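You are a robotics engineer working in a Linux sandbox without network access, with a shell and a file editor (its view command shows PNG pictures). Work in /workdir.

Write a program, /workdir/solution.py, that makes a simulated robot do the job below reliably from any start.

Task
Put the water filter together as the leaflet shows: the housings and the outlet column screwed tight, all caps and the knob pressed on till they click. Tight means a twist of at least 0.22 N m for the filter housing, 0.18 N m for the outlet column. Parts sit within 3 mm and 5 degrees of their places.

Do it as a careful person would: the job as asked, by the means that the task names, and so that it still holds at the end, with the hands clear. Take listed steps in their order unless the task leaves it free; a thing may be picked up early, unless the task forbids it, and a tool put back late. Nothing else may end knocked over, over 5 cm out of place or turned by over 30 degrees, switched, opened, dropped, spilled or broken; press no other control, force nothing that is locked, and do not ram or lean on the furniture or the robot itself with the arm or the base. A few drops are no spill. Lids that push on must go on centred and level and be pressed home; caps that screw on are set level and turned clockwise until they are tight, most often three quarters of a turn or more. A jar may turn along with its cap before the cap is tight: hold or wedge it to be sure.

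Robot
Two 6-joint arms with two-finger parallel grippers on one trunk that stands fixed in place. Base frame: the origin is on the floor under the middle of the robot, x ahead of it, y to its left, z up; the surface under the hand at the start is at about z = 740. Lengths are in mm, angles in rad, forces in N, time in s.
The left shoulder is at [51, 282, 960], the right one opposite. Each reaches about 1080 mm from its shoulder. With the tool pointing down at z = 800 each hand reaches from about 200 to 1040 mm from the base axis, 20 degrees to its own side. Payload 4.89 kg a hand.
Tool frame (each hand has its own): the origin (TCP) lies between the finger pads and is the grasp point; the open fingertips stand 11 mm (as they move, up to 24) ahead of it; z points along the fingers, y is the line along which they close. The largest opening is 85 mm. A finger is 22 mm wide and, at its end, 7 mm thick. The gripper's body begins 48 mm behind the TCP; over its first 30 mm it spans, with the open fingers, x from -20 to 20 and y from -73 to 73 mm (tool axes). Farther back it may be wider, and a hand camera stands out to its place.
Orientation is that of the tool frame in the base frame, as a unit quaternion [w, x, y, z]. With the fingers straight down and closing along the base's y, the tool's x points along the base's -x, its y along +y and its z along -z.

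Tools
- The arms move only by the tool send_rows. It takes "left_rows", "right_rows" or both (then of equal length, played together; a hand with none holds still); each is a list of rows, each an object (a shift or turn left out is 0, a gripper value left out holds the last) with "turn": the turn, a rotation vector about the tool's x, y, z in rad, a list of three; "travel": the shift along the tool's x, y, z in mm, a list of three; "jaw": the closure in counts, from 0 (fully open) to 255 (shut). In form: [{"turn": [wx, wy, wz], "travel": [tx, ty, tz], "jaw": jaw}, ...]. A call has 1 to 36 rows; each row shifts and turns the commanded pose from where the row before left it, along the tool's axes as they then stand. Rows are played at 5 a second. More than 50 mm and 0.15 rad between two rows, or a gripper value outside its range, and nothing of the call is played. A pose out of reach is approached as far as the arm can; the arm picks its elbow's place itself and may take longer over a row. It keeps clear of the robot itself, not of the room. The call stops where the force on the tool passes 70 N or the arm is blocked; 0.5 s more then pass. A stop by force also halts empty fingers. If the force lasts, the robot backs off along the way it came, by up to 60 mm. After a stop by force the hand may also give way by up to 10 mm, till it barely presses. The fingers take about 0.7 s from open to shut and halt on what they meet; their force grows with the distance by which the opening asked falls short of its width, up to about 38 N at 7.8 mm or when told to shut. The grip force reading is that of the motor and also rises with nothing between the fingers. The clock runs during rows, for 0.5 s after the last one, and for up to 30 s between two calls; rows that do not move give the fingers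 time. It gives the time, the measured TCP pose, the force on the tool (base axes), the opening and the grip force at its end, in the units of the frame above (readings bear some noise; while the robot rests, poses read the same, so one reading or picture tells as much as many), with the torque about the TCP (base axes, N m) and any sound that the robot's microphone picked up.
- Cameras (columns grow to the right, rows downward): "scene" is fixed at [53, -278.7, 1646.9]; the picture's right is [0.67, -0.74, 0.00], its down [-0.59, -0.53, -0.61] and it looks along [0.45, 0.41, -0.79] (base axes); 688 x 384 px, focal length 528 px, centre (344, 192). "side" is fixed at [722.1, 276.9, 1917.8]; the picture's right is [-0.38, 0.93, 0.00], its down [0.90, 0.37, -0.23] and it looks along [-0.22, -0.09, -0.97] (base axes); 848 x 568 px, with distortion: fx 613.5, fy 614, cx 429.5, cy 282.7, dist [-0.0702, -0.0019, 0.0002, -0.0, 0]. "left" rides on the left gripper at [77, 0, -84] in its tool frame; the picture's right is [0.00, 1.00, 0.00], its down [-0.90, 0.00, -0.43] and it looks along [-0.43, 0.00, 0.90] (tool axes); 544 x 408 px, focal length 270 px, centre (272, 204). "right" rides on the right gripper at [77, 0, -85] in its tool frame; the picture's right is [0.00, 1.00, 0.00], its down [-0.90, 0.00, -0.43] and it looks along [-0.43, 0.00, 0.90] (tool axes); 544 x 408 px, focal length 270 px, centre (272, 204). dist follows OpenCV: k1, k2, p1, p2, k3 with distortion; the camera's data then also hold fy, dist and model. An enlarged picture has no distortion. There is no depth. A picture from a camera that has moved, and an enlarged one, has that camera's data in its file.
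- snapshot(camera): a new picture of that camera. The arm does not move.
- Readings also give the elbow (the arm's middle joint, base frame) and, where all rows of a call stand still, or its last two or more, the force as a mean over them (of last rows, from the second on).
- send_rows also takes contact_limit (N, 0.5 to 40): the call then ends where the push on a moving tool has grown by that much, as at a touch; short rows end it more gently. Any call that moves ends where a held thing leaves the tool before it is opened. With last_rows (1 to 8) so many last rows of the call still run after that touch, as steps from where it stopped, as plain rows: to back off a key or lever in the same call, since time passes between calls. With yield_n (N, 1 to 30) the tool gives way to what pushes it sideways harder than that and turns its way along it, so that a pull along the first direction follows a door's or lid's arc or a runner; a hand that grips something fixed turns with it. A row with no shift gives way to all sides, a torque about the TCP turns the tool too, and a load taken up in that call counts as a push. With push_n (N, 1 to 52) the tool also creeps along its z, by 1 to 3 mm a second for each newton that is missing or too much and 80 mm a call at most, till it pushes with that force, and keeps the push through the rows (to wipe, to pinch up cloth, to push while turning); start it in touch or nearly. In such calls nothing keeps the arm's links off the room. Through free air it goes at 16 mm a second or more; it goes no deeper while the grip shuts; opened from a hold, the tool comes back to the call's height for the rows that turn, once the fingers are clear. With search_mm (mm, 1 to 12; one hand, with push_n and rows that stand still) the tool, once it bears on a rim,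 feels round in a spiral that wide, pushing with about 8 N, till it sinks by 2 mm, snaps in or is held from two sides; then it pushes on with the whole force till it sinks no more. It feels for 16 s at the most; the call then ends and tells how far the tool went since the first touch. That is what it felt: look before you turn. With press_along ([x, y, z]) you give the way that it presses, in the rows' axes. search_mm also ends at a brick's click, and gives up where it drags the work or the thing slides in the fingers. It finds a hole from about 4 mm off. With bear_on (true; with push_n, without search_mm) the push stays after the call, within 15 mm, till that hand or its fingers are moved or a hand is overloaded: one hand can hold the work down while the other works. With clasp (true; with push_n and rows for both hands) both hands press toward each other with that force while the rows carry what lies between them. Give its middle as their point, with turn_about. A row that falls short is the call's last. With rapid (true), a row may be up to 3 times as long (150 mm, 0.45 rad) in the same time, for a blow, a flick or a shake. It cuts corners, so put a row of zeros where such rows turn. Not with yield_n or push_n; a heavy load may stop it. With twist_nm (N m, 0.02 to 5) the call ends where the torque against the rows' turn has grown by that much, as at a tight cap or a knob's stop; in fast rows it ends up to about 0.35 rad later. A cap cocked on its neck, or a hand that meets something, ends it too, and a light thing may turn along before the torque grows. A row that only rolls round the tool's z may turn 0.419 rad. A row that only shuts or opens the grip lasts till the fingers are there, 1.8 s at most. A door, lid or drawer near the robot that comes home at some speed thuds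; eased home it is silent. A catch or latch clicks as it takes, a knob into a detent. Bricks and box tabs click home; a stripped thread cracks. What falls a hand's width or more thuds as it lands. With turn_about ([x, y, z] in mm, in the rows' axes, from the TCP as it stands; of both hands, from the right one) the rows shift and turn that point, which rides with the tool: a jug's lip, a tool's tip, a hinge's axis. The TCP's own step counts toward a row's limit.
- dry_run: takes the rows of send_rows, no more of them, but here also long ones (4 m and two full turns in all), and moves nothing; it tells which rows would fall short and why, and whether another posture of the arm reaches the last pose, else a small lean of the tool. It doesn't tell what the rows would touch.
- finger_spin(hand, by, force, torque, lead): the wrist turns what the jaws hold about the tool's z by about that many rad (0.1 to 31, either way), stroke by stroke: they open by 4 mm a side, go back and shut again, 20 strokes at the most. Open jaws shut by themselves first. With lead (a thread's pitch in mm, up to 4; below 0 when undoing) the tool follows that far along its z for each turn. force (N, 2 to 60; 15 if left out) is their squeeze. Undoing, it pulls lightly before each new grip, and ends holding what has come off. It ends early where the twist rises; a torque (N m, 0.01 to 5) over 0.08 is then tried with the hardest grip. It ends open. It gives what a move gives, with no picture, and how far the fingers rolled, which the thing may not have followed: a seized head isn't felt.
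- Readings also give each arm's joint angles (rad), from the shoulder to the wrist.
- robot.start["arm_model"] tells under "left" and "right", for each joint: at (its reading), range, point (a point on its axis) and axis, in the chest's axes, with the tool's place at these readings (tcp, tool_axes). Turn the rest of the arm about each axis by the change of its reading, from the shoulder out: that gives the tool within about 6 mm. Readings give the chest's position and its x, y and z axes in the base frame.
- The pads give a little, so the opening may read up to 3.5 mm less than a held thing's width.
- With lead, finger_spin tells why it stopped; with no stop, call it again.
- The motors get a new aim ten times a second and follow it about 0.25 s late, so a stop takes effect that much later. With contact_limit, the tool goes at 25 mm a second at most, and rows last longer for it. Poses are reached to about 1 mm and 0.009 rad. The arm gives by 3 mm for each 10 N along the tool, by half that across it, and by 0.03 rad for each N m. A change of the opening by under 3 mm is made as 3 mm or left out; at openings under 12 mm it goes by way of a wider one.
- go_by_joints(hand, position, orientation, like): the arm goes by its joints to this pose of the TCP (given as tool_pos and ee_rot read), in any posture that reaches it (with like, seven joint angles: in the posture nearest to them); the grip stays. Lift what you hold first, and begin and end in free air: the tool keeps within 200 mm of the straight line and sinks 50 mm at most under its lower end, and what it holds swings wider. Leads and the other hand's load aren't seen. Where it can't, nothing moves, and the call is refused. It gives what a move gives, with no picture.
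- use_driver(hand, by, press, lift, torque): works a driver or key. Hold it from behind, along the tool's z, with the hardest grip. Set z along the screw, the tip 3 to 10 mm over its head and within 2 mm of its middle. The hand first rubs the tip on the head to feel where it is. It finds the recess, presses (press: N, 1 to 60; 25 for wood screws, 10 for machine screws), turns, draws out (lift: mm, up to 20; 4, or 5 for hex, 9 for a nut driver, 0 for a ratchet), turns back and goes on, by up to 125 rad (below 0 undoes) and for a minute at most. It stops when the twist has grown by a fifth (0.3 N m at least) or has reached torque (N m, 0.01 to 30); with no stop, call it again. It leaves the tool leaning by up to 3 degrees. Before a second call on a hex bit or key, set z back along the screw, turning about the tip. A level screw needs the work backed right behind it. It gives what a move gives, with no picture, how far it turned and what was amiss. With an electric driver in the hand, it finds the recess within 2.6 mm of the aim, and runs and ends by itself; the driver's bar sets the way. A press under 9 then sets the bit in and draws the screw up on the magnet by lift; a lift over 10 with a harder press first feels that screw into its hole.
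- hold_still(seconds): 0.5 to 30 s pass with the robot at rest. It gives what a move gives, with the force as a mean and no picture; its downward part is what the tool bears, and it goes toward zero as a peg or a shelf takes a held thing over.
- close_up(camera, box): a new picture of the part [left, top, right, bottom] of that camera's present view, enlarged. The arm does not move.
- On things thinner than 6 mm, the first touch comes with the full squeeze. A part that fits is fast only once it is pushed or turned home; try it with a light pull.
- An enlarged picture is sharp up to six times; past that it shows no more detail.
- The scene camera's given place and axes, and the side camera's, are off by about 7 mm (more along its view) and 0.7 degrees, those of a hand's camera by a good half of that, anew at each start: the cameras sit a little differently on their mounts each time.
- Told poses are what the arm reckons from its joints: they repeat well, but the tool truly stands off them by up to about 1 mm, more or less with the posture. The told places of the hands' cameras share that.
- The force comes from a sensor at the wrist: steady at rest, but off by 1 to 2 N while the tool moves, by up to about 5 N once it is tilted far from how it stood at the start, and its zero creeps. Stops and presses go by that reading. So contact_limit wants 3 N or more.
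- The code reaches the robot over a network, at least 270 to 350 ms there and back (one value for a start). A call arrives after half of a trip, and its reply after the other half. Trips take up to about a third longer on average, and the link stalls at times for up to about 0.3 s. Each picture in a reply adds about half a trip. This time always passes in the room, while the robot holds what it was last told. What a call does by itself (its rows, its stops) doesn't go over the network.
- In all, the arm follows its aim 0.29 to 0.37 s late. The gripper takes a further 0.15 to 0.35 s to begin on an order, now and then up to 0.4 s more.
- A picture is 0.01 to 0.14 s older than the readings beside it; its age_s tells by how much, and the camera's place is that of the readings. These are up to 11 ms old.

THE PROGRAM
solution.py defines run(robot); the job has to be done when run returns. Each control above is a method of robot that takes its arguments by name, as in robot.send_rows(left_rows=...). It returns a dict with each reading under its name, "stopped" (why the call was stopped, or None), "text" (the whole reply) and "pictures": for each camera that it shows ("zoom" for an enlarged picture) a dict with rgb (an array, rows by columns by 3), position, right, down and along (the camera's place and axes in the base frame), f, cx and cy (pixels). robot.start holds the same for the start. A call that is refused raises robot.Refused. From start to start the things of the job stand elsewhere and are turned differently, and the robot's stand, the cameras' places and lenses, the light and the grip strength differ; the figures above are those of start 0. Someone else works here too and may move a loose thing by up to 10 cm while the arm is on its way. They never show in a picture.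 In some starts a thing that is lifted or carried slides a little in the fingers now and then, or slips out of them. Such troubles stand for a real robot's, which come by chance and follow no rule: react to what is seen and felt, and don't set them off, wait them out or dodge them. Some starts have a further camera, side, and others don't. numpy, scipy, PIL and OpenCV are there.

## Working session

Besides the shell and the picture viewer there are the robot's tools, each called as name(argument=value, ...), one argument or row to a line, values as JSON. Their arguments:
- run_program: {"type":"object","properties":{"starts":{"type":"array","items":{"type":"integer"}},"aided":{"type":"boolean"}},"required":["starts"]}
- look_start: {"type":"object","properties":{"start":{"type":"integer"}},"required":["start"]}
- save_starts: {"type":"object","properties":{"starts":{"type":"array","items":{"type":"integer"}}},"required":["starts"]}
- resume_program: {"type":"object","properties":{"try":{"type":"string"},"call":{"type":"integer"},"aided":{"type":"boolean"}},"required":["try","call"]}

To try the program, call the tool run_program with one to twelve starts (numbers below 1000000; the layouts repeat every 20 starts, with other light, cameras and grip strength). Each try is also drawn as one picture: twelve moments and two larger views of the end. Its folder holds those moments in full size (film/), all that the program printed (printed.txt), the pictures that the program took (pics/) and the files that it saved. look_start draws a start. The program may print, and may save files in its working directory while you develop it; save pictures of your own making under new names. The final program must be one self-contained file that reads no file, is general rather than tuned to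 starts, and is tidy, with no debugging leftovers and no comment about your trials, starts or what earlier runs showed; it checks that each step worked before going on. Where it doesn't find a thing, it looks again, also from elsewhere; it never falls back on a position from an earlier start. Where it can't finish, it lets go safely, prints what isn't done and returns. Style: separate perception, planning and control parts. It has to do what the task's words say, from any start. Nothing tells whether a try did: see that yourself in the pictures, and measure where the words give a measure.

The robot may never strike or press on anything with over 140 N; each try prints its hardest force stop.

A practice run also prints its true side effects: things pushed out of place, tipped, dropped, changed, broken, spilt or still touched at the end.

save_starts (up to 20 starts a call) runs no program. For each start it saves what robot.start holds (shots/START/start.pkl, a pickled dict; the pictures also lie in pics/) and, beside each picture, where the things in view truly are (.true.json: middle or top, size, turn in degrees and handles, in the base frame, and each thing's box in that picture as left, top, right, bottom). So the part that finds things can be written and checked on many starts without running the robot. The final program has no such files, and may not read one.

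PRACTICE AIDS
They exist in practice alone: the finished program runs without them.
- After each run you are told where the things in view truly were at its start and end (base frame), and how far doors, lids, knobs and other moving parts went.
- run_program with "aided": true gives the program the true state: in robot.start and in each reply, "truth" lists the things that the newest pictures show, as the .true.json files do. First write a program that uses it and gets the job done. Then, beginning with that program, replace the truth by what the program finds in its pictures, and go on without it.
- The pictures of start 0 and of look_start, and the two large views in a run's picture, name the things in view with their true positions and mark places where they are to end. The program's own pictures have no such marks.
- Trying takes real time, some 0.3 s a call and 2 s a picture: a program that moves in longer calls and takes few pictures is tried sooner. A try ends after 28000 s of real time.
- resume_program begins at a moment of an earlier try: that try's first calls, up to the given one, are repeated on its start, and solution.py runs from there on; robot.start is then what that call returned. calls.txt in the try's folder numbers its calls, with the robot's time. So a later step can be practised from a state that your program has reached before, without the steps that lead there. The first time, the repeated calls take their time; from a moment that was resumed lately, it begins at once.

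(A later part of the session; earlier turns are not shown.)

resume_program(
  try="039_start73",
  call=142,
)

```text
start 73: the program ran to its end; ended at 485 s after 95 calls; force stops 0; side effects: none; picture: runs/040_start73/film.png
truly, at the start (base frame, mm): filter base middle [462.0, 242.0, 764.0], turned -80.0 degrees; housing seal middle [309.0, 323.0, 758.0], turned -88.0 degrees; riser pipe middle [406.0, 9.0, 798.0], turned -99.0 degrees; sediment cartridge middle [214.0, 282.0, 776.0], turned 120.0 degrees; housing seal middle [312.0, 235.0, 758.0], turned -88.0 degrees; riser pipe middle [451.0, 2.0, 798.0], turned -99.0 degrees; carbon cartridge middle [231.0, 352.0, 776.0], turned 10.0 degrees; housing seal middle [314.0, 147.0, 758.0], turned -88.0 degrees; riser pipe middle [495.0, -5.0, 798.0], turned -99.0 degrees; resin cartridge middle [263.0, 466.0, 776.0], turned 78.0 degrees; outlet washer middle [316.0, 80.0, 758.0], turned -88.0 degrees; filter spout middle [366.0, -154.0, 760.0], turned -167.0 degrees; retainer cap middle [252.0, -64.0, 748.0], turned -137.0 degrees; filter housing middle [235.0, 575.0, 769.0], turned -22.0 degrees; retainer cap middle [310.0, -48.0, 748.0], turned -179.0 degrees; filter housing middle [381.0, 599.0, 769.0], turned -164.0 degrees
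truly, at the end (base frame, mm): filter base middle [462.0, 242.0, 764.0], turned -80.0 degrees; housing seal middle [475.0, 171.0, 774.0], turned -4.0 degrees; riser pipe middle [610.0, -59.0, 790.0], turned -99.0 degrees; sediment cartridge middle [214.0, 282.0, 776.0], turned 120.0 degrees; housing seal middle [460.0, 255.0, 774.0], turned -37.0 degrees; riser pipe middle [451.0, 2.0, 798.0], turned -99.0 degrees; carbon cartridge middle [231.0, 352.0, 776.0], turned 10.0 degrees; housing seal middle [445.0, 341.0, 774.0], turned -58.0 degrees; riser pipe middle [495.0, -5.0, 798.0], turned -99.0 degrees; resin cartridge middle [263.0, 466.0, 776.0], turned 78.0 degrees; outlet washer middle [316.0, 80.0, 758.0], turned -88.0 degrees; filter spout middle [366.0, -154.0, 760.0], turned -167.0 degrees; retainer cap middle [252.0, -64.0, 748.0], turned -137.0 degrees; filter housing middle [235.0, 575.0, 769.0], turned -22.0 degrees; retainer cap middle [310.0, -48.0, 748.0], turned -179.0 degrees; filter housing middle [381.0, 599.0, 769.0], turned -164.0 degrees
Trying again: the seal is not where it was.
Stopped: DEV: case done. Not fitted: seal, riser pipe, riser pipe, riser pipe, sediment cartridge, carbon cartridge, resin cartridge, retainer cap, retainer cap, retainer cap, housing, housing, housing, outlet washer, outlet column, spout, knob.
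calls 223 clock 484.9 real 546
```

```bash
cd /workdir && wc -l src/*.py && cut -c1-220 runs/040_start73/log.txt | tail -60
```

```text
   101 src/00_head.py
   122 src/10_solids.py
   213 src/12_kit.py
    39 src/14_hand.py
   184 src/20_vision.py
    99 src/22_colour.py
   269 src/24_survey.py
   130 src/25_stray.py
    83 src/26_measure.py
    94 src/28_scene.py
    88 src/30_arm.py
   482 src/32_plan.py
   131 src/40_control.py
   609 src/50_job.py
    13 src/90_run.py
  2657 total
c128 t0 ==== STEP 3 seal real 247 cpu 1 rss 233
c128 t0 riser pipe 72.0 left STAGE [408.  11. 846.] -30/0 32.0 -> [610. -60. 838.] -30/0 cost 0.0 real 251
c130 t270    sight v001 [406.83   9.3  748.19] d [-1.03 -1.31  0.09] dyaw 0.0 sup 0.76 scale 1.004
c134 t278    take True 12.0
c136 t281    held  v002 d [-0.48 -1.01  0.2 ] turn [ 0.16 -0.29 -0.  ] sup 0.74 scale 0.997
c139 t288       send_rows {'contact_limit': 5.0} {'stopped': 'touch'} [611.2, -59.0, 838.8] F [0.3, 0.3, 0.8] open 12.0
c141 t292 seal 72.0 left  [381.  19. 765.] 45/0 20.4 -> [482. 196. 797.] -15/0 cost 0.8 real 281
c143 t297    sight v003 [405.13  12.33 739.96] d [ 5.13 12.33 -0.04] dyaw -0.0 sup 0.09 scale 0.998
c143 t297 PRINT Trying again: the seal is not where it was.
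c149 t306    guesses seal [468, 158, 785]/154:0.71 [193, -11, 781]/82:0.20 [429, 16, 768]/108:0.12 [182, 66, 755]/78:0.11
c155 t326    inspect v004 3 [467, 157, 787]/154:0.82 rest [467, 157, 787]/25:0.82
c156 t333    take_over
c158 t338    seated v007 d [ -8.95 -12.51  13.16] turn [-16.55 -33.45 166.25] sup 0.98 scale 1.001
c162 t350       send_rows {'contact_limit': 5.0} {'stopped': 'touch'} [482.1, 182.5, 817.9] F [0.1, 0.1, 1.2] open 0.0
c163 t352       send_rows {'push_n': 6.0} {} [482.1, 182.5, 817.8] F [-1.1, -1.1, 6.7] open 0.0
c164 t356       send_rows {'push_n': 6.0} {} [491.9, 194.4, 818.0] F [0.1, 0.1, 4.7] open 0.0
c165 t358    centre
c167 t360    seated v008 d [ -6.77 -12.77  13.54] turn [-14.54 -35.17 165.69] sup 0.99 scale 0.999
c170 t369       send_rows {'contact_limit': 5.0} {'stopped': 'touch'} [482.3, 184.2, 818.4] F [-0.3, 0.0, 1.5] open 0.0
c171 t371       send_rows {'push_n': 6.0} {} [482.3, 184.2, 818.3] F [-1.1, -1.0, 5.2] open 0.0
c172 t375       send_rows {'push_n': 6.0} {} [489.2, 196.2, 818.1] F [-1.1, -3.7, 5.8] open 0.0
c173 t376    centre
c175 t378    seated v009 d [-3.54 -6.66 14.  ] turn [-12.84 -32.99 166.14] sup 0.98 scale 1.001
c178 t387       send_rows {'contact_limit': 5.0} {'stopped': 'touch'} [485.4, 191.0, 818.3] F [0.0, -0.4, 1.0] open 0.0
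c179 t389       send_rows {'push_n': 6.0} {} [485.4, 191.1, 818.1] F [-0.9, -1.1, 6.5] open 0.0
c180 t393       send_rows {'push_n': 6.0} {} [488.3, 197.5, 818.7] F [0.3, -2.0, 5.7] open 0.0
c181 t395    centre
c183 t397    seated v010 d [-2.32 -4.65 14.53] turn [ -8.19 -24.97 167.6 ] sup 0.96 scale 1.000
c185 t404       send_rows {'contact_limit': 5.0} {'stopped': 'touch'} [485.8, 195.3, 818.4] F [0.1, -0.1, 1.3] open 0.0
c186 t406       send_rows {'push_n': 6.0} {} [485.9, 195.6, 818.2] F [-1.0, -1.2, 6.6] open 0.0
c187 t410       send_rows {'push_n': 6.0} {} [487.9, 199.6, 817.1] F [0.5, 1.0, 5.0] open 0.0
c188 t412    centre
c190 t414    seated v011 d [ 0.03  0.41 12.84] turn [ 16.44  31.45 166.73] sup 0.88 scale 1.002
c194 t423       send_rows {'contact_limit': 5.0} {'stopped': 'touch'} [458.7, 145.3, 818.4] F [-0.5, -0.5, 1.3] open 0.0
c195 t426       send_rows {'push_n': 6.0} {} [456.0, 140.5, 813.6] F [-0.4, -0.1, 1.0] open 0.0
c196 t429       send_rows {'push_n': 14.0} {} [456.4, 140.1, 802.0] F [-3.1, -3.0, 13.8] open 0.0
c198 t432       send_rows {'contact_limit': 5.0} {'stopped': 'touch'} [455.5, 140.5, 802.3] F [0.0, -0.1, 1.2] open 0.0
c199 t433    press 1.2 14.0 draw 5.9 
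c201 t435    seated v012 d [-2.19 -3.33 13.41] turn [-19.11 -34.57 166.08] sup 0.99 scale 0.999
c203 t443       send_rows {'contact_limit': 5.0} {'stopped': 'touch'} [488.8, 191.4, 818.3] F [-0.2, -0.3, 1.2] open 0.0
c204 t445       send_rows {'push_n': 6.0} {} [489.0, 191.6, 818.2] F [-0.7, -1.0, 6.4] open 0.0
c205 t449       send_rows {'push_n': 6.0} {} [492.3, 195.9, 816.3] F [1.1, 2.3, 4.3] open 0.0
c206 t451    centre
c208 t452    seated v013 d [-0.53  0.51 12.67] turn [  2.57  35.52 167.29] sup 0.92 scale 1.001
c215 t466       send_rows {'contact_limit': 5.0} {'stopped': 'touch'} [470.1, 140.9, 817.8] F [-0.5, -0.2, 0.3] open 0.0
c216 t468       send_rows {'push_n': 6.0} {} [470.8, 135.3, 809.5] F [-0.1, 0.0, 0.5] open 0.0
c217 t472       send_rows {'push_n': 14.0} {} [470.7, 135.3, 800.7] F [-2.9, -3.6, 14.5] open 0.0
c219 t474       send_rows {'contact_limit': 5.0} {'stopped': 'touch'} [470.5, 135.2, 801.1] F [-0.5, -1.0, 1.0] open 0.0
c220 t476    press 0.0 14.0 draw 5.9 
c222 t477    seated v014 d [-0.69 -0.35  0.15] turn [0.15 0.14 0.  ] sup 0.85 scale 1.006
c222 t477 PRINT Stopped: DEV: case done. Not fitted: seal, riser pipe, riser pipe, riser pipe, sediment cartridge, carbon cartridge, resin cartridge, retainer cap, retainer cap, retainer cap, housing, housing, housing, o
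```

```bash
cd /workdir && cat src/90_run.py && cat src/50_job.py
```

```text
def run(robot):
    job, steps = Job(robot), leaflet_steps()
    try:
        job.survey()
        while steps:
            job.do(steps[0])
            steps.pop(0)
        print("The filter is put together.")
    except (Setback, NoWay, robot.Refused) as trouble:
        print(f"Stopped: {trouble}. Not fitted: {', '.join(step.kind.name for step in steps)}.")
    job.withdraw()


# ======================================================================================
# Control: the job
# ======================================================================================

NEAR_ROW, FAR_ROW = (380.0, 0.26), (600.0, 0.12)
MOST_ATTEMPTS = 12
SNAP_FORCE = 36.0
MOST_SEARCHES = 4
LEAST_SCORE, SURE_SCORE = 0.25, 0.45


def hands_by_side(point):
    return HANDS[::-1] if point[1] < -120 else HANDS


class Job:
    def __init__(self, robot):
        self.arms = {hand: Arm(robot, hand) for hand in HANDS}
        chest = Pose(np.array(robot.start["chest position"], float), np.array(robot.start["chest axes"], float).T)
        self.kinematics = {hand: Kinematics(robot.start["arm_model"][hand], chest) for hand in HANDS}
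        self.scene = self.planner = self.tone = self.busy = None
        self.last_seen, self.mistaken = {}, []
        self.searches, self.least_support = 0, LEAST_SUPPORT

    # ---- getting about ----

    def way_to(self, arm, goal, opening):
        body = loaded_skin(*arm.load) if arm.load else hand_skin(round(max(arm.opening, opening or 0.0)))
        with contextlib.suppress(NoWay):
            return self.planner.route(arm.hand, arm.aim, goal, body)

    def travel(self, arm, goal, opening=None):
        """Goes by a clear path, setting the opening on the way; where there is none, by way of the arm's rest."""
        legs, rest = self.way_to(arm, goal, opening), self.planner.rest[arm.hand]
        if legs is None and goal is not rest:
            self.travel(arm, rest, opening)
            legs = self.way_to(arm, goal, opening)
        if legs is None or not arm.follow(legs, opening):
            self.planner.shunned.append((arm.hand, goal))
            raise Setback(f"the {arm.hand} arm did not get there: {arm.stopped or 'the way is barred'}")

    def park(self, arm):
        self.travel(arm, self.planner.rest[arm.hand])

    def use(self, hand):
        """The arm of that hand, once the other is out of its way."""
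        if self.busy not in (None, hand):
            self.park(self.arms[self.busy])
        self.busy = hand
        return self.arms[hand]

    # ---- finding things ----

    def overview(self, shift):
        """Wide views of the whole table, from high over it and that much farther ahead."""
        def view_from(arm, row, y, roll=0.0):
            x, pitch = row
            arm.move(Pose(np.array([x + shift, y, SURVEY_Z]), turn((roll, 0, 0)) @ tool_rotation(0, pitch)), 45.0)
            return arm.look()

        left, right = self.arms.values()
        stops = (NEAR_ROW, -80), (FAR_ROW, -80), (FAR_ROW, -330), (NEAR_ROW, -330)
        views = [view_from(right, row, y) for row, y in stops]
        inner = [view_from(left, row, 200) for row in (FAR_ROW, NEAR_ROW)]
        table = Survey(inner, {"left": table_tone(inner)}).table_top()
        y = min(480.0, table.at.p[1] + table.half[1] - 200)
        return views + inner + [view_from(left, row, y, 0.2) for row in (NEAR_ROW, FAR_ROW)]

    def first_look(self):
        """Wide views, and the base's pose in them; if it is not made out, more are taken from other places."""
        views = []
        for shift in (0.0, -60.0):
            views += self.overview(shift)
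            self.tone = {hand: table_tone([view for view in views if view.hand == hand]) for hand in HANDS}
            survey = Survey(views, self.tone)
            fit = survey.base(within(survey.table_top(), 0), BASE_MODEL)
            if fit is not None and fit.support >= (LEAST_SUPPORT / 2 if shift else LEAST_SUPPORT):
                return survey, fit.pose
        raise NoWay("the filter's base is not to be seen")

    def calibration_views(self, arm):
        """Close views of the boss nearest to the arm, with the wrist turned, from two heights."""
        shoulder = self.kinematics[arm.hand].points[0]
        bosses = [self.scene.base.to_world((x, 0, BOSS_TOP)) for x in BOSS_X]
        boss = bosses[1] if arm.hand == "left" else min(bosses, key=lambda p: flat_distance(p, shoulder))
        stations = []
        for heights, yaws in (((960, 930), (-1.5, 0, 1.5)), ((860, 885, 905), (1.5, 0, -1.5))):
            options = [[Pose(at_height(boss, z), tool_rotation(yaw)) for yaw in yaws] for z in heights]
            options = [[pose for pose, room in zip(poses, self.planner.clearance(arm.hand, poses, hand_skin(85))[0])
                        if room > 12] for poses in options]
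            views = []
            for pose in max(options, key=len):
                self.travel(arm, pose)
                views += [arm.look(boss, size) for size in ((72, 200) if pose.p[2] > 920 else (72,))]
            stations.append(views)
        return stations

    def survey(self):
        """Finds the table and the base, calibrates the cameras on the base, then finds the parts."""
        survey, base = self.first_look()
        views, table = survey.views, survey.table_top()
        survey.ignore(placed([SLAB], base))
        leaflets = survey.leaflets(table)
        self.scene = Scene(table, leaflets, base, survey.heights(table, leaflets + placed([SLAB], base)))
        self.planner, self.busy = Planner(self.scene, self.kinematics), "left"
        for hand in ("right", "left"):
            arm = self.use(hand)
            own = [view for view in views if view.hand == hand]
            arm.correction, base = calibrate(self.calibration_views(arm) + [[view] for view in own], base)
            for view in own:
                view.pose = view.told @ arm.correction
        survey = Survey(views, self.tone)
        table = survey.table_top()
        survey.ignore(placed([SLAB], base))
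        leaflets = survey.leaflets(table)
        parts, heights = survey.kit(table, base, leaflets)
        self.scene = self.planner.scene = Scene(table, leaflets, base, heights)
        self.scene.add_kit(parts, heights)

    def look_round(self, points):
        """Wide views of the table round the points, each by a hand that gets there."""
        views = []
        for point in points:
            for hand in hands_by_side(point):
                pose = self.planner.viewpoint(hand, point)
                if pose is not None:
                    views += self.look_from(hand, pose)
                    break
        return views

    def look_from(self, hand, pose, *zoom):
        """A list with the view from that tool pose; it is empty if the hand does not get there."""
        with contextlib.suppress(Setback):
            arm = self.use(hand)
            self.travel(arm, pose, None if arm.load else FULL_OPENING)
            return [arm.look(*zoom)]
        return []

    def inspect(self, guess):
        """What close views from several sides make of a part that wide views have hinted at."""
        kind, (middle, size) = guess.kind, close_view(guess)
        options = [(hand, self.planner.standpoints(hand, middle)) for hand in hands_by_side(middle)]
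        hand, poses = max(options, key=lambda option: len(option[1]))
        views = [view for pose in poses for view in self.look_from(hand, pose, middle, 1.3 * size + 30)]
        return Search(views, self.tone, kind, self.scene).made_out(guess) if views else guess

    def search(self, kind):
        """Looks for a part that is not where it was: first round that place, then all over the table.

        Each search takes its views from somewhat other places than the one before, and is content with less.
        """
        near, table = self.last_seen.get(kind, self.scene.base.p), self.scene.table
        across = np.arange(self.scene.left_wall - 200, -450, -260)
        rounds = ([near + (dx, dy, 0) for dx, dy in ((70, 90), (-90, 0), (70, -90))],
                  [np.array([table.at.p[0] + dx, y, TABLE_Z]) for y in across for dx in (-170, 110)])
        distance = np.linalg.norm(GRID - at_height(near, TABLE_Z), axis=2)
        views, found, shift = [], [], 60.0 * heading(2.4 * self.searches) * (self.searches > 0)
        self.searches += 1
        for points, reach in zip(rounds, (260.0, 2000.0)):
            views += self.look_round(np.array(points) + shift)
            expected = within(table, -10) * ramp(distance, reach + 60, reach)
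            expected *= np.where(self.scene.relief.heights > 45, 0.5, 1.0)
            guesses = Search(views, self.tone, kind, self.scene).guesses(expected) if views else []
            for guess in sorted((guess for guess in guesses if guess.score > 0.1), key=self.credit, reverse=True)[:3]:
                found.append(self.inspect(guess))
                if self.credit(found[-1]) > SURE_SCORE:
                    self.scene.loose.append(at_rest(found[-1]))
                    return
        found = [part for part in found if part.score > max(LEAST_SCORE * 0.7 ** (self.searches - 1), 0.15)]
        if found:
            self.scene.loose.append(at_rest(max(found, key=self.credit)))

    def credit(self, part):
        """A part's score, less for each time that such a part was taken to be at that place and was not."""
        doubts = sum(flat_distance(other.middle, part.middle) < 12
                     for other in self.mistaken if other.kind is part.kind)
        return part.score * 0.75 ** doubts

    def strike_off(self, part):
        self.scene.loose.remove(part)
        self.mistaken.append(part)
        self.last_seen[part.kind] = part.middle

    def accepts(self, fit):
        """Whether a fit is good enough. Edges may be faint, so each refusal lowers the bar for the rest of the step."""
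        if fit.support >= self.least_support:
            return True
        self.least_support = max(0.8 * self.least_support, LEAST_SUPPORT / 2)
        return False

    def sight(self, arm, part):
        """Measures a loose part from over it; one that is not there is struck off."""
        kind = part.kind
        view = arm.look(*close_view(part))
        fit = fit_part(part, [view], 10.0, self.scene.things(part))
        if not self.accepts(fit):
            self.strike_off(part)
            raise Setback(f"the {kind.name} is not where it was")
        part.pose = fit.pose
        if kind.socket and abs(part.pose.axis[2]) > 0.6:
            standing = part if part.pose.axis[2] > 0 else part.upended
            part.pose = (standing.upended if shows_socket(view, standing) else standing).pose

    def sight_load(self, arm):
        """Measures how the part lies in the fingers; tells whether it was made out."""
        kind = arm.load[0]
        if not self.grips(arm):
            raise Slip(f"the {kind.name} has slipped out")
        size = 150 if kind is SPOUT else math.hypot(2 * kind.radius, 0.7 * kind.height) + 22
        fit = fit_held(arm.look(arm.carried.middle, size), arm.pose, kind, arm.grasp)
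        if not self.accepts(fit):
            return False
        arm.load = kind, fit.pose
        return True

    def sight_seated(self, arm, step):
        """The fit of the step's part on its guide."""
        seat = seat_pose(self.scene.base, step, step.seat)
        self.hover_over(arm, Part(step.kind, seat.shifted(UP * (step.rest - step.seat))))
        return fit_seated(arm.look(*close_view(Part(step.kind, seat))), step.kind, seat, self.scene.things())

    def sight_guide(self, arm, step):
        """The base's pose as the guide of this step shows it; None if the guide is not where it was."""
        base, stack = self.scene.base, self.scene.assembly(step.x)
        view = arm.look(seat_pose(base, step, step.entry).p, 2 * step.guide.radius + 50)
        others = placed([piece for piece in self.scene.assembly() if all(piece is not own for own in stack)], base)
        whole, guide = fit_guide(view, base, stack, step.guide, others + arm.carried.pieces)
        if not self.accepts(whole) or flat_distance(whole.pose.p, base.p) > 5:
            return None
        self.scene.base = Pose(at_height(whole.pose.p, TABLE_Z), base.R)
        return Pose(at_height(guide.p, TABLE_Z), base.R)

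    def find_base(self):
        """Looks for the base round where it was."""
        near, views = self.scene.base.p, []
        allowed = np.linalg.norm(GRID - at_height(near, TABLE_Z), axis=2) < 220
        for offsets in (((40, 90), (40, -90)), ((-90, 0), (140, 0))):
            views += self.look_round([near + (dx, dy, 0) for dx, dy in offsets])
            fit = Survey(views, self.tone).base(allowed, self.scene.assembly()) if views else None
            if fit is not None and fit.support >= LEAST_SUPPORT:
                self.scene.base = Pose(at_height(fit.pose.p, TABLE_Z), fit.pose.R)
                return
        raise Setback("the filter's base is not to be seen")

    # ---- handling ----

    @staticmethod
    def grips(arm):
        return -4.5 < arm.opening - grip_width(*arm.load) < 3

    def roll_out(self, arm, nudge):
        """Rolls a part out of a tight place, each stroke ending before its top leaves the fingertips."""
        part, thought, rolled = nudge.part, nudge.part.middle, 0.0
        self.travel(arm, nudge.start.shifted(UP * RAISE), 50.0)
        self.sight(arm, part)
        arm.set_opening(0.0)
        start = nudge.start.shifted(nudge.way * (nudge.way @ (part.middle - thought)) + UP * 8)
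        while rolled < ROLL:
            overlap = min(nudge.overlap + rolled, FINGER_WIDTH - 2)
            arm.move(start.shifted(nudge.way * (nudge.overlap + rolled - overlap)), 15.0)
            if not arm.lower(12.0, 4.0, 2.0):
                break
            stroke = min(overlap - 1, ROLL - rolled + 0.1)
            arm.move(arm.aim.shifted(nudge.way * 2 * stroke), 3.0)
            arm.rise(8.0)
            rolled += stroke
        arm.rise(RAISE)
        self.scene.loose.remove(part)
        self.last_seen[part.kind] = part.middle + nudge.way * rolled

    def take(self, arm, transfer):
        """Picks the part up; tells False if it stands so far from where it was thought that a new plan is needed."""
        part, kind, rise = transfer.part, transfer.part.kind, approach_rise(transfer.part)
        self.travel(arm, transfer.pick.shifted(UP * rise), transfer.opening)
        self.sight(arm, part)
        tools = tools_for(kind, part.pose, transfer.hold)
        pick = min(tools, key=lambda tool: angle_between(tool, transfer.pick), default=None)
        if pick is None or flat_distance(pick.p, transfer.pick.p) > 6 or angle_between(pick, transfer.pick) > 0.3:
            return False
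        arm.move(pick.shifted(UP * rise))
        if arm.lower(rise, 10.0, 5.0) and arm.pose.p[2] > pick.p[2] + 2.5:
            self.strike_off(part)
            self.planner.shunned.append((arm.hand, pick))
            arm.rise(rise)
< truncated lines 300-304 >
...se 1.3, within_height=0.4 if kind.is_ring else 1.5)
        off = arm.pose.inverse() @ pick
        arm.grasp = Pose(off.p * (1, 0, 1), turn(turn_of(off.R) * (0, 1, 0))) @ transfer.hold
        arm.set_opening(kind.width - kind.squash if kind.squash else 0.0)
        arm.load, arm.heard = (kind, arm.grasp), ""
        if not self.grips(arm):
            arm.load = None
            arm.set_opening(transfer.opening)
            self.strike_off(part)
            arm.rise(rise)
            raise Setback(f"the fingers missed the {kind.name}")
        self.scene.loose.remove(part)
        self.mistaken = [other for other in self.mistaken if other.kind is not kind]
        self.last_seen[kind] = part.middle
        arm.rise(RAISE)
        return True

    def carry(self, arm, goal):
        """Takes the held part there, and keeps in mind where it would have fallen."""
        kind, hold = arm.load
        start = arm.carried.middle
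        try:
            self.travel(arm, goal)
        finally:
            end = Part(kind, arm.pose @ hold).middle
            self.last_seen[kind] = end if arm.stopped else (start + end) / 2

    def release(self, arm, spare=11.0):
        width, arm.load = grip_width(*arm.load), None
        arm.set_opening(width + spare)

    def hover_over(self, arm, part):
        """Brings the open hand over a part that it has let go of; tells how far over its grasp it then is."""
        tool = min(tools_for(part.kind, part.pose, arm.grasp), key=lambda option: angle_between(option, arm.aim))
        self.travel(arm, tool.shifted(UP * approach_rise(part)), max(part.kind.width + 14, 36.0))
        return approach_rise(part)

    def put_down(self, arm, place, anyhow=False):
        """Stands or lays the held part on the table at a planned tool pose; anyhow, on whatever is there."""
        kind, planned = arm.load
        goal = place @ planned
        self.carry(arm, place.shifted(UP * RAISE))
        self.sight_load(arm)
        hold = arm.load[1]
        rotation = turn_onto(place.R @ hold.axis, goal.axis) @ place.R
        place = Pose(goal.p - rotation @ hold.p, rotation)
        self.last_seen[kind] = goal.p
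        arm.move(place.shifted(UP * RAISE))
        arm.lower(RAISE - 10, 8.0, 5.0) or arm.lower(40.0, 5.0, 2.5)
        part = arm.carried
        if part.level > 8 and not anyhow:
            self.planner.shunned_spots.append(part.middle)
            arm.rise(RAISE)
            raise Setback(f"something is in the way of the {kind.name}")
        self.release(arm, 16.0)
        self.scene.loose.append(Part(kind, Pose(at_height(part.pose.p, goal.p[2]), goal.R)))
        arm.rise(RAISE + 20)

    def insert(self, arm, step, base):
        """Brings the held part onto its guide and down as far as it goes lightly; tells whether it went on.

        A seal is held by its wall, so it goes only as far as to where the inner finger touches the boss.
        """
        kind, hold = arm.load
        seat = seat_pose(base, step, step.entry + 4)
        rotation = seat.R @ hold.R.T if kind is SPOUT else turn_onto(arm.aim.R @ hold.axis, UP) @ arm.aim.R
        start = Pose(seat.p - rotation @ hold.p, rotation)
        if kind is SEAL:
            start = start.shifted(UP * max(step.entry + 5 - fingertip_height(start, kind), 0.0))
        arm.move(Pose(at_height(start.p, arm.aim.p[2]), rotation))
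        if not arm.lower(arm.aim.p[2] - start.p[2], 8.0, 5.0):
            arm.settle(start, 0.35, hold.p)
            arm.lower(arm.pose.p[2] - start.p[2] + step.entry + 4 - step.rest + 3.5)
        if kind is SEAL:
            return fingertip_height(arm.pose, kind) < step.entry + 3.0
        depth = min((step.entry - step.rest) / 2, 6.0)
        if step.entry - depth < self.foot(arm) < step.entry + 2.5 and not kind.is_ring:
            arm.push(10.0, 1.0, search_mm=3)
        elif step.fixing == "slide" and self.foot(arm) > step.seat + 2:
            arm.push(14.0, 1.0 + (self.foot(arm) - step.seat) / 14)
        return self.foot(arm) < (step.seat + 8 if step.fixing == "slide" else step.entry - depth)

    @staticmethod
    def foot(arm):
        return arm.carried.pose.p[2] - TABLE_Z

    def poise(self, arm, step, side, inward):
        """Brings the shut fingertips over the part's top, that much nearer to the guide than on the seated part.

        Tells the pose at which they would lie on the seated part.
        """
        touch = self.planner.touch(arm.hand, step, arm.aim, side)
        to_guide = heading(yaw_of(seat_pose(self.scene.base, step, step.seat).p - touch.p))
        start = touch.shifted(UP * 30 + inward * to_guide)
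        self.travel(arm, start, 0.0)
        arm.settle(start, 0.6 if step.is_pierced else 2.0)
        return touch

    def press(self, arm, step, force, side=0.0, draw=0.0):
        """Presses on the part's top with the shut fingertips; tells how far over its seat it then stands.

        With draw, they begin that much nearer to the guide, and wipe outward first.
        """
        touch = self.poise(arm, step, side, draw)
        if arm.lower(36.0, 5.0) and force:
            if draw:
                arm.push(6.0, 2.0, at_height(touch.p - arm.pose.p, 0.0))
            arm.push(force, 2.0)
            arm.rise(6.0)
            arm.lower(16.0, 5.0, 2.0)
        height = arm.pose.p[2] - touch.p[2]
        arm.rise(30.0)
        return height

    def centre(self, arm, step, pose):
        """Presses a seal that hangs off its boss flat on the boss's top, and draws it to the middle."""
        shift = at_height(seat_pose(self.scene.base, step, step.seat).p - pose.p, 0.0)
        self.poise(arm, step, yaw_of(-pose.axis), np.linalg.norm(shift) + 16 * pose.lean)
        if arm.lower(16.0, 5.0):
            arm.push(6.0, 1.0)
            arm.push(6.0, 3.0, shift)
        arm.rise(30.0)

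    def mount(self, arm, step):
        """Brings the held part onto its guide."""
        for _ in range(4):
            cost, place = self.planner.best_mount(arm.hand, step, arm.load[1], None)
            if not np.isfinite(cost):
                break
            hover = place.shifted(UP * hover_rise(step, arm.load[1], self.planner.stack_top(step)))
            self.carry(arm, hover)
            if not self.sight_load(arm) or step.fixing == "screw" and not along_tool(arm.load[1]):
                raise Setback(f"the {step.kind.name} has slid in the fingers")
            base = self.sight_guide(arm, step)
            self.last_seen[step.kind] = arm.carried.middle
            if base is None:
                self.find_base()
                if not self.use(arm.hand).load:
                    raise Slip(f"the {step.kind.name} has slipped out")
                continue
            try:
                if self.insert(arm, step, base):
                    return
            except Slip:
                arm.move(Pose(at_height(arm.aim.p, hover.p[2]), arm.aim.R))
                return
            arm.move(Pose(at_height(arm.aim.p, hover.p[2]), arm.aim.R), 15.0)
        raise Setback(f"the {step.kind.name} does not go on")

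    # ---- fixing a part that is on its guide; each tells False if the part is not there after all ----

    def snap(self, arm, step):
        """Presses a cap on till it clicks, and again if it pops off."""
        if arm.load:
            arm.push(SNAP_FORCE, 2.4)
            self.release(arm)
            arm.rise(RAISE)
        for force in (SNAP_FORCE, 45.0, 30.0, 45.0):
            height = self.press(arm, step, 0.0 if arm.latched else force)
            if arm.latched or height < -2.5:
                break
        if height > 2.0:
            arm.heard = ""
            raise Setback(f"the {step.kind.name} is not home")
        return height > -2.5

    def screw(self, arm, step):
        """Turns the part on its thread until it is tight; one that binds early is undone and taken off."""
        kind, turns = step.kind, (step.rest - step.seat + 1) / step.lead * 2 * math.pi
        if not arm.load:
            fit = self.sight_seated(arm, step)
            if not self.accepts(fit):
                return False
            arm.lower(self.hover_over(arm, Part(kind, fit.pose)), 10.0, 5.0)
        arm.load = None
        tight = any(arm.spin(by, step.lead, step.torque) for by in (min(turns, 30.0), 5.0, 5.0, 5.0))
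        arm.rise(RAISE)
        height = self.press(arm, step, 0.0)
        if tight and height > 2.5:
            stuck = Part(kind, seat_pose(self.scene.base, step, step.seat + height))
            arm.lower(self.hover_over(arm, stuck), 10.0, 5.0)
            arm.spin(-min(turns, 30.0), -step.lead, 1.5 * step.torque)
            arm.set_opening(0.0)
            arm.load = kind, arm.grasp
            arm.rise(self.planner.stack_top(step) + 22 - self.foot(arm), 10.0)
            self.recover()
            return False
        if not tight and height > -2.5:
            raise Setback(f"the {kind.name} is not tight")
        return tight

    def let_go(self, arm, step):
        """Lets a part slide or drop to its seat, and helps it on until it is seen there.

        A part that stays high counts as loose again.
        """
        kind, seat, height = step.kind, seat_pose(self.scene.base, step, step.seat), np.inf
        if arm.load:
            self.release(arm, 8.0 if kind.aside else 11.0)
            arm.rise(RAISE)
        for presses_left in reversed(range(9 if kind is SEAL else 4)):
            fit = self.sight_seated(arm, step)
            level = fit.pose.p[2] < seat.p[2] + 2.4 and fit.pose.lean < 0.065
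            if level and fit.support >= (LEAST_SUPPORT if abs(height) < 2.0 else SURE_SUPPORT):
                return kind is not SPOUT or self.aim_spout(arm, seat, fit.pose)
            if fit.support < (SURE_SUPPORT if height < -2.5 else LEAST_SUPPORT / 2) or not presses_left:
                break
            if kind is SEAL and flat_distance(fit.pose.p, seat.p) > 1.8 and not level:
                self.centre(arm, step, fit.pose)
            else:
                high_side = yaw_of(-fit.pose.R[:, 0] if kind is SPOUT else -fit.pose.axis)
                height = self.press(arm, step, 14.0, high_side, 14 * fit.pose.lean * (kind is SEAL and not level))
        if fit.support >= (SURE_SUPPORT if height < -2.5 else LEAST_SUPPORT):
            self.scene.loose.append(at_rest(Part(kind, fit.pose)))
        return False

    def aim_spout(self, arm, seat, pose):
        """Turns the seated spout to its bearing with a finger on either side of its arm, and feels that it is there."""
        for _ in range(3):
            askew = wrap(yaw_of(pose.R[:, 0]) - yaw_of(seat.R[:, 0]))
            arc = self.planner.swing(arm.hand, seat, askew)
            if arc is None:
                if abs(askew) < 0.06:
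                    return True
                raise NoWay("no room to turn the spout")
            self.travel(arm, arc[0].shifted(UP * RAISE), SWING_OPENING)
            felt = False
            if not arm.lower(RAISE, 5.0, 5.0):
                arm.set_opening(SPOUT_ARM + 3)
                arm.follow([arc])
                arm.settle(arc[-1], 0.5)
                arm.set_opening(SPOUT_ARM - 2.5)
                felt = arm.opening > SPOUT_ARM - 1.3
                arm.set_opening(SWING_OPENING)
            arm.rise(RAISE)
            if felt:
                return True
            pose = self.inspect(Part(SPOUT, seat)).pose
            self.use(arm.hand)
        raise Setback("the spout does not point to the front")

    # ---- the steps ----

    def recover(self):
        """Leaves the hand empty: a held part is put on a free spot or, failing that, on what is under it."""
        arm = next((arm for arm in self.arms.values() if arm.load), self.arms[self.busy])
        for anyhow in (False, False, True):
            if arm.load and self.grips(arm):
                with contextlib.suppress(Setback, NoWay):
                    self.sight_load(self.use(arm.hand))
                    self.put_down(arm, self.planner.setting_down(arm.hand, *arm.load, arm.pose.p), anyhow)
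        with contextlib.suppress(Setback):
            if arm.load and self.grips(arm):
                arm.lower(arm.carried.level + 5, 5.0, 5.0)
                self.last_seen[arm.load[0]] = arm.carried.middle
            if arm.load:
                self.release(arm)
                arm.rise(RAISE)

    def take_over(self, step):
        """Counts a ring that has fallen over its guide as put there; tells whether there is one."""
        ring = self.scene.dropped_on(step)
        if ring:
            hold = hold_for(ring.kind, 0.0, 0.0, ())
            hand = min(HANDS, key=lambda hand: self.planner.best_mount(hand, step, hold, ring)[0])
            self.use(hand).grasp = hold
            self.scene.loose.remove(ring)
        return bool(ring)

    def fetch(self, step):
        """Takes a part one move on; tells whether it is then on its guide.

        A part that no grasp reaches may have been seen wrongly, so it is struck off and looked for anew.
        """
        parts = self.scene.loose_for(step)
        move = self.planner.next_move(step, self.busy) if parts else None
        if move is None:
            for part in parts:
                self.strike_off(part)
            trouble = Setback if self.searches < MOST_SEARCHES else NoWay
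            raise trouble(f"the {step.kind.name} is {'out of reach' if parts else 'not to be seen'}")
        arm = self.use(move.hand)
        if isinstance(move, Nudge):
            self.roll_out(arm, move)
        elif self.take(arm, move):
            if not move.staged:
                self.mount(arm, step)
                return True
            self.put_down(arm, move.place)
        return False

    def do(self, step):
        fix = {"snap": self.snap, "screw": self.screw}.get(step.fixing, self.let_go)
        on_guide, self.planner.shunned = False, []
        self.searches, self.least_support = 0, LEAST_SUPPORT
        for _ in range(MOST_ATTEMPTS):
            try:
                if not on_guide and self.scene.lacks(step.kind):
                    self.search(step.kind)
                    on_guide = self.take_over(step)
                on_guide = on_guide or self.fetch(step)
                on_guide = on_guide and fix(self.arms[self.busy], step)
                if on_guide:
                    break
            except Setback as setback:
                print(f"Trying again: {setback}.")
                if not on_guide:
                    self.recover()
        else:
            raise NoWay(f"the {step.kind.name} could not be fitted")
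        self.scene.fitted.append(Part(step.kind, seat_pose(Pose(np.zeros(3)), step, step.seat)))

    def withdraw(self):
        """Lets go of what is held and takes the hand clear of the work."""
        if self.planner is not None:
            with contextlib.suppress(Setback, NoWay):
                self.recover()
            with contextlib.suppress(Setback, NoWay):
                self.park(self.arms[self.busy])
```

resume_program(
  try="039_start61",
  call=325,
)

```text
start 61: the program ran to its end; ended at 741 s after 52 calls; force stops 0; side effects: none; picture: runs/041_start61/film.png
truly, at the start (base frame, mm): filter base middle [582.0, 200.0, 764.0], turned -86.0 degrees; housing seal middle [440.0, 261.0, 758.0], turned -103.0 degrees; riser pipe middle [526.0, -22.0, 798.0], turned -100.0 degrees; sediment cartridge middle [325.0, 415.0, 776.0], turned -108.0 degrees; housing seal middle [420.0, 175.0, 758.0], turned -103.0 degrees; riser pipe middle [571.0, -29.0, 798.0], turned -100.0 degrees; carbon cartridge middle [662.0, 630.0, 776.0], turned 62.0 degrees; housing seal middle [400.0, 90.0, 758.0], turned -103.0 degrees; riser pipe middle [615.0, -37.0, 798.0], turned -100.0 degrees; resin cartridge middle [471.0, 656.0, 776.0], turned -80.0 degrees; outlet washer middle [384.0, 24.0, 758.0], turned -103.0 degrees; filter spout middle [526.0, -95.0, 760.0], turned -86.0 degrees; retainer cap middle [648.0, -226.0, 748.0], turned 49.0 degrees; filter housing middle [539.0, 482.0, 769.0], turned 102.0 degrees; retainer cap middle [764.0, -119.0, 748.0], turned 106.0 degrees; filter housing middle [422.0, 430.0, 769.0], turned 12.0 degrees
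truly, at the end (base frame, mm): filter base middle [582.0, 200.0, 764.0], turned -86.0 degrees; housing seal middle [576.0, 300.0, 774.0], turned -104.0 degrees; riser pipe middle [587.0, 128.0, 824.0], turned -85.0 degrees; sediment cartridge middle [576.0, 299.0, 825.0], turned -138.0 degrees; housing seal middle [587.0, 128.0, 774.0], turned -102.0 degrees; riser pipe middle [576.0, 299.0, 824.0], turned -69.0 degrees; carbon cartridge middle [581.0, 214.0, 825.0], turned 108.0 degrees; housing seal middle [581.0, 213.0, 774.0], turned -74.0 degrees; riser pipe middle [581.0, 214.0, 824.0], turned -84.0 degrees; resin cartridge middle [587.0, 128.0, 825.0], turned -140.0 degrees; outlet washer middle [384.0, 24.0, 758.0], turned -103.0 degrees; filter spout middle [526.0, -95.0, 760.0], turned -86.0 degrees; retainer cap middle [581.0, 214.0, 870.0], turned 51.0 degrees; filter housing middle [539.0, 482.0, 769.0], turned 102.0 degrees; retainer cap middle [576.0, 299.0, 870.0], turned 136.0 degrees; filter housing middle [422.0, 430.0, 769.0], turned 12.0 degrees
Trying again: the retainer cap is not where it was.
Stopped: DEV: case done. Not fitted: retainer cap, housing, housing, housing, outlet washer, outlet column, spout, knob.
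calls 369 clock 741.0 real 1188
```

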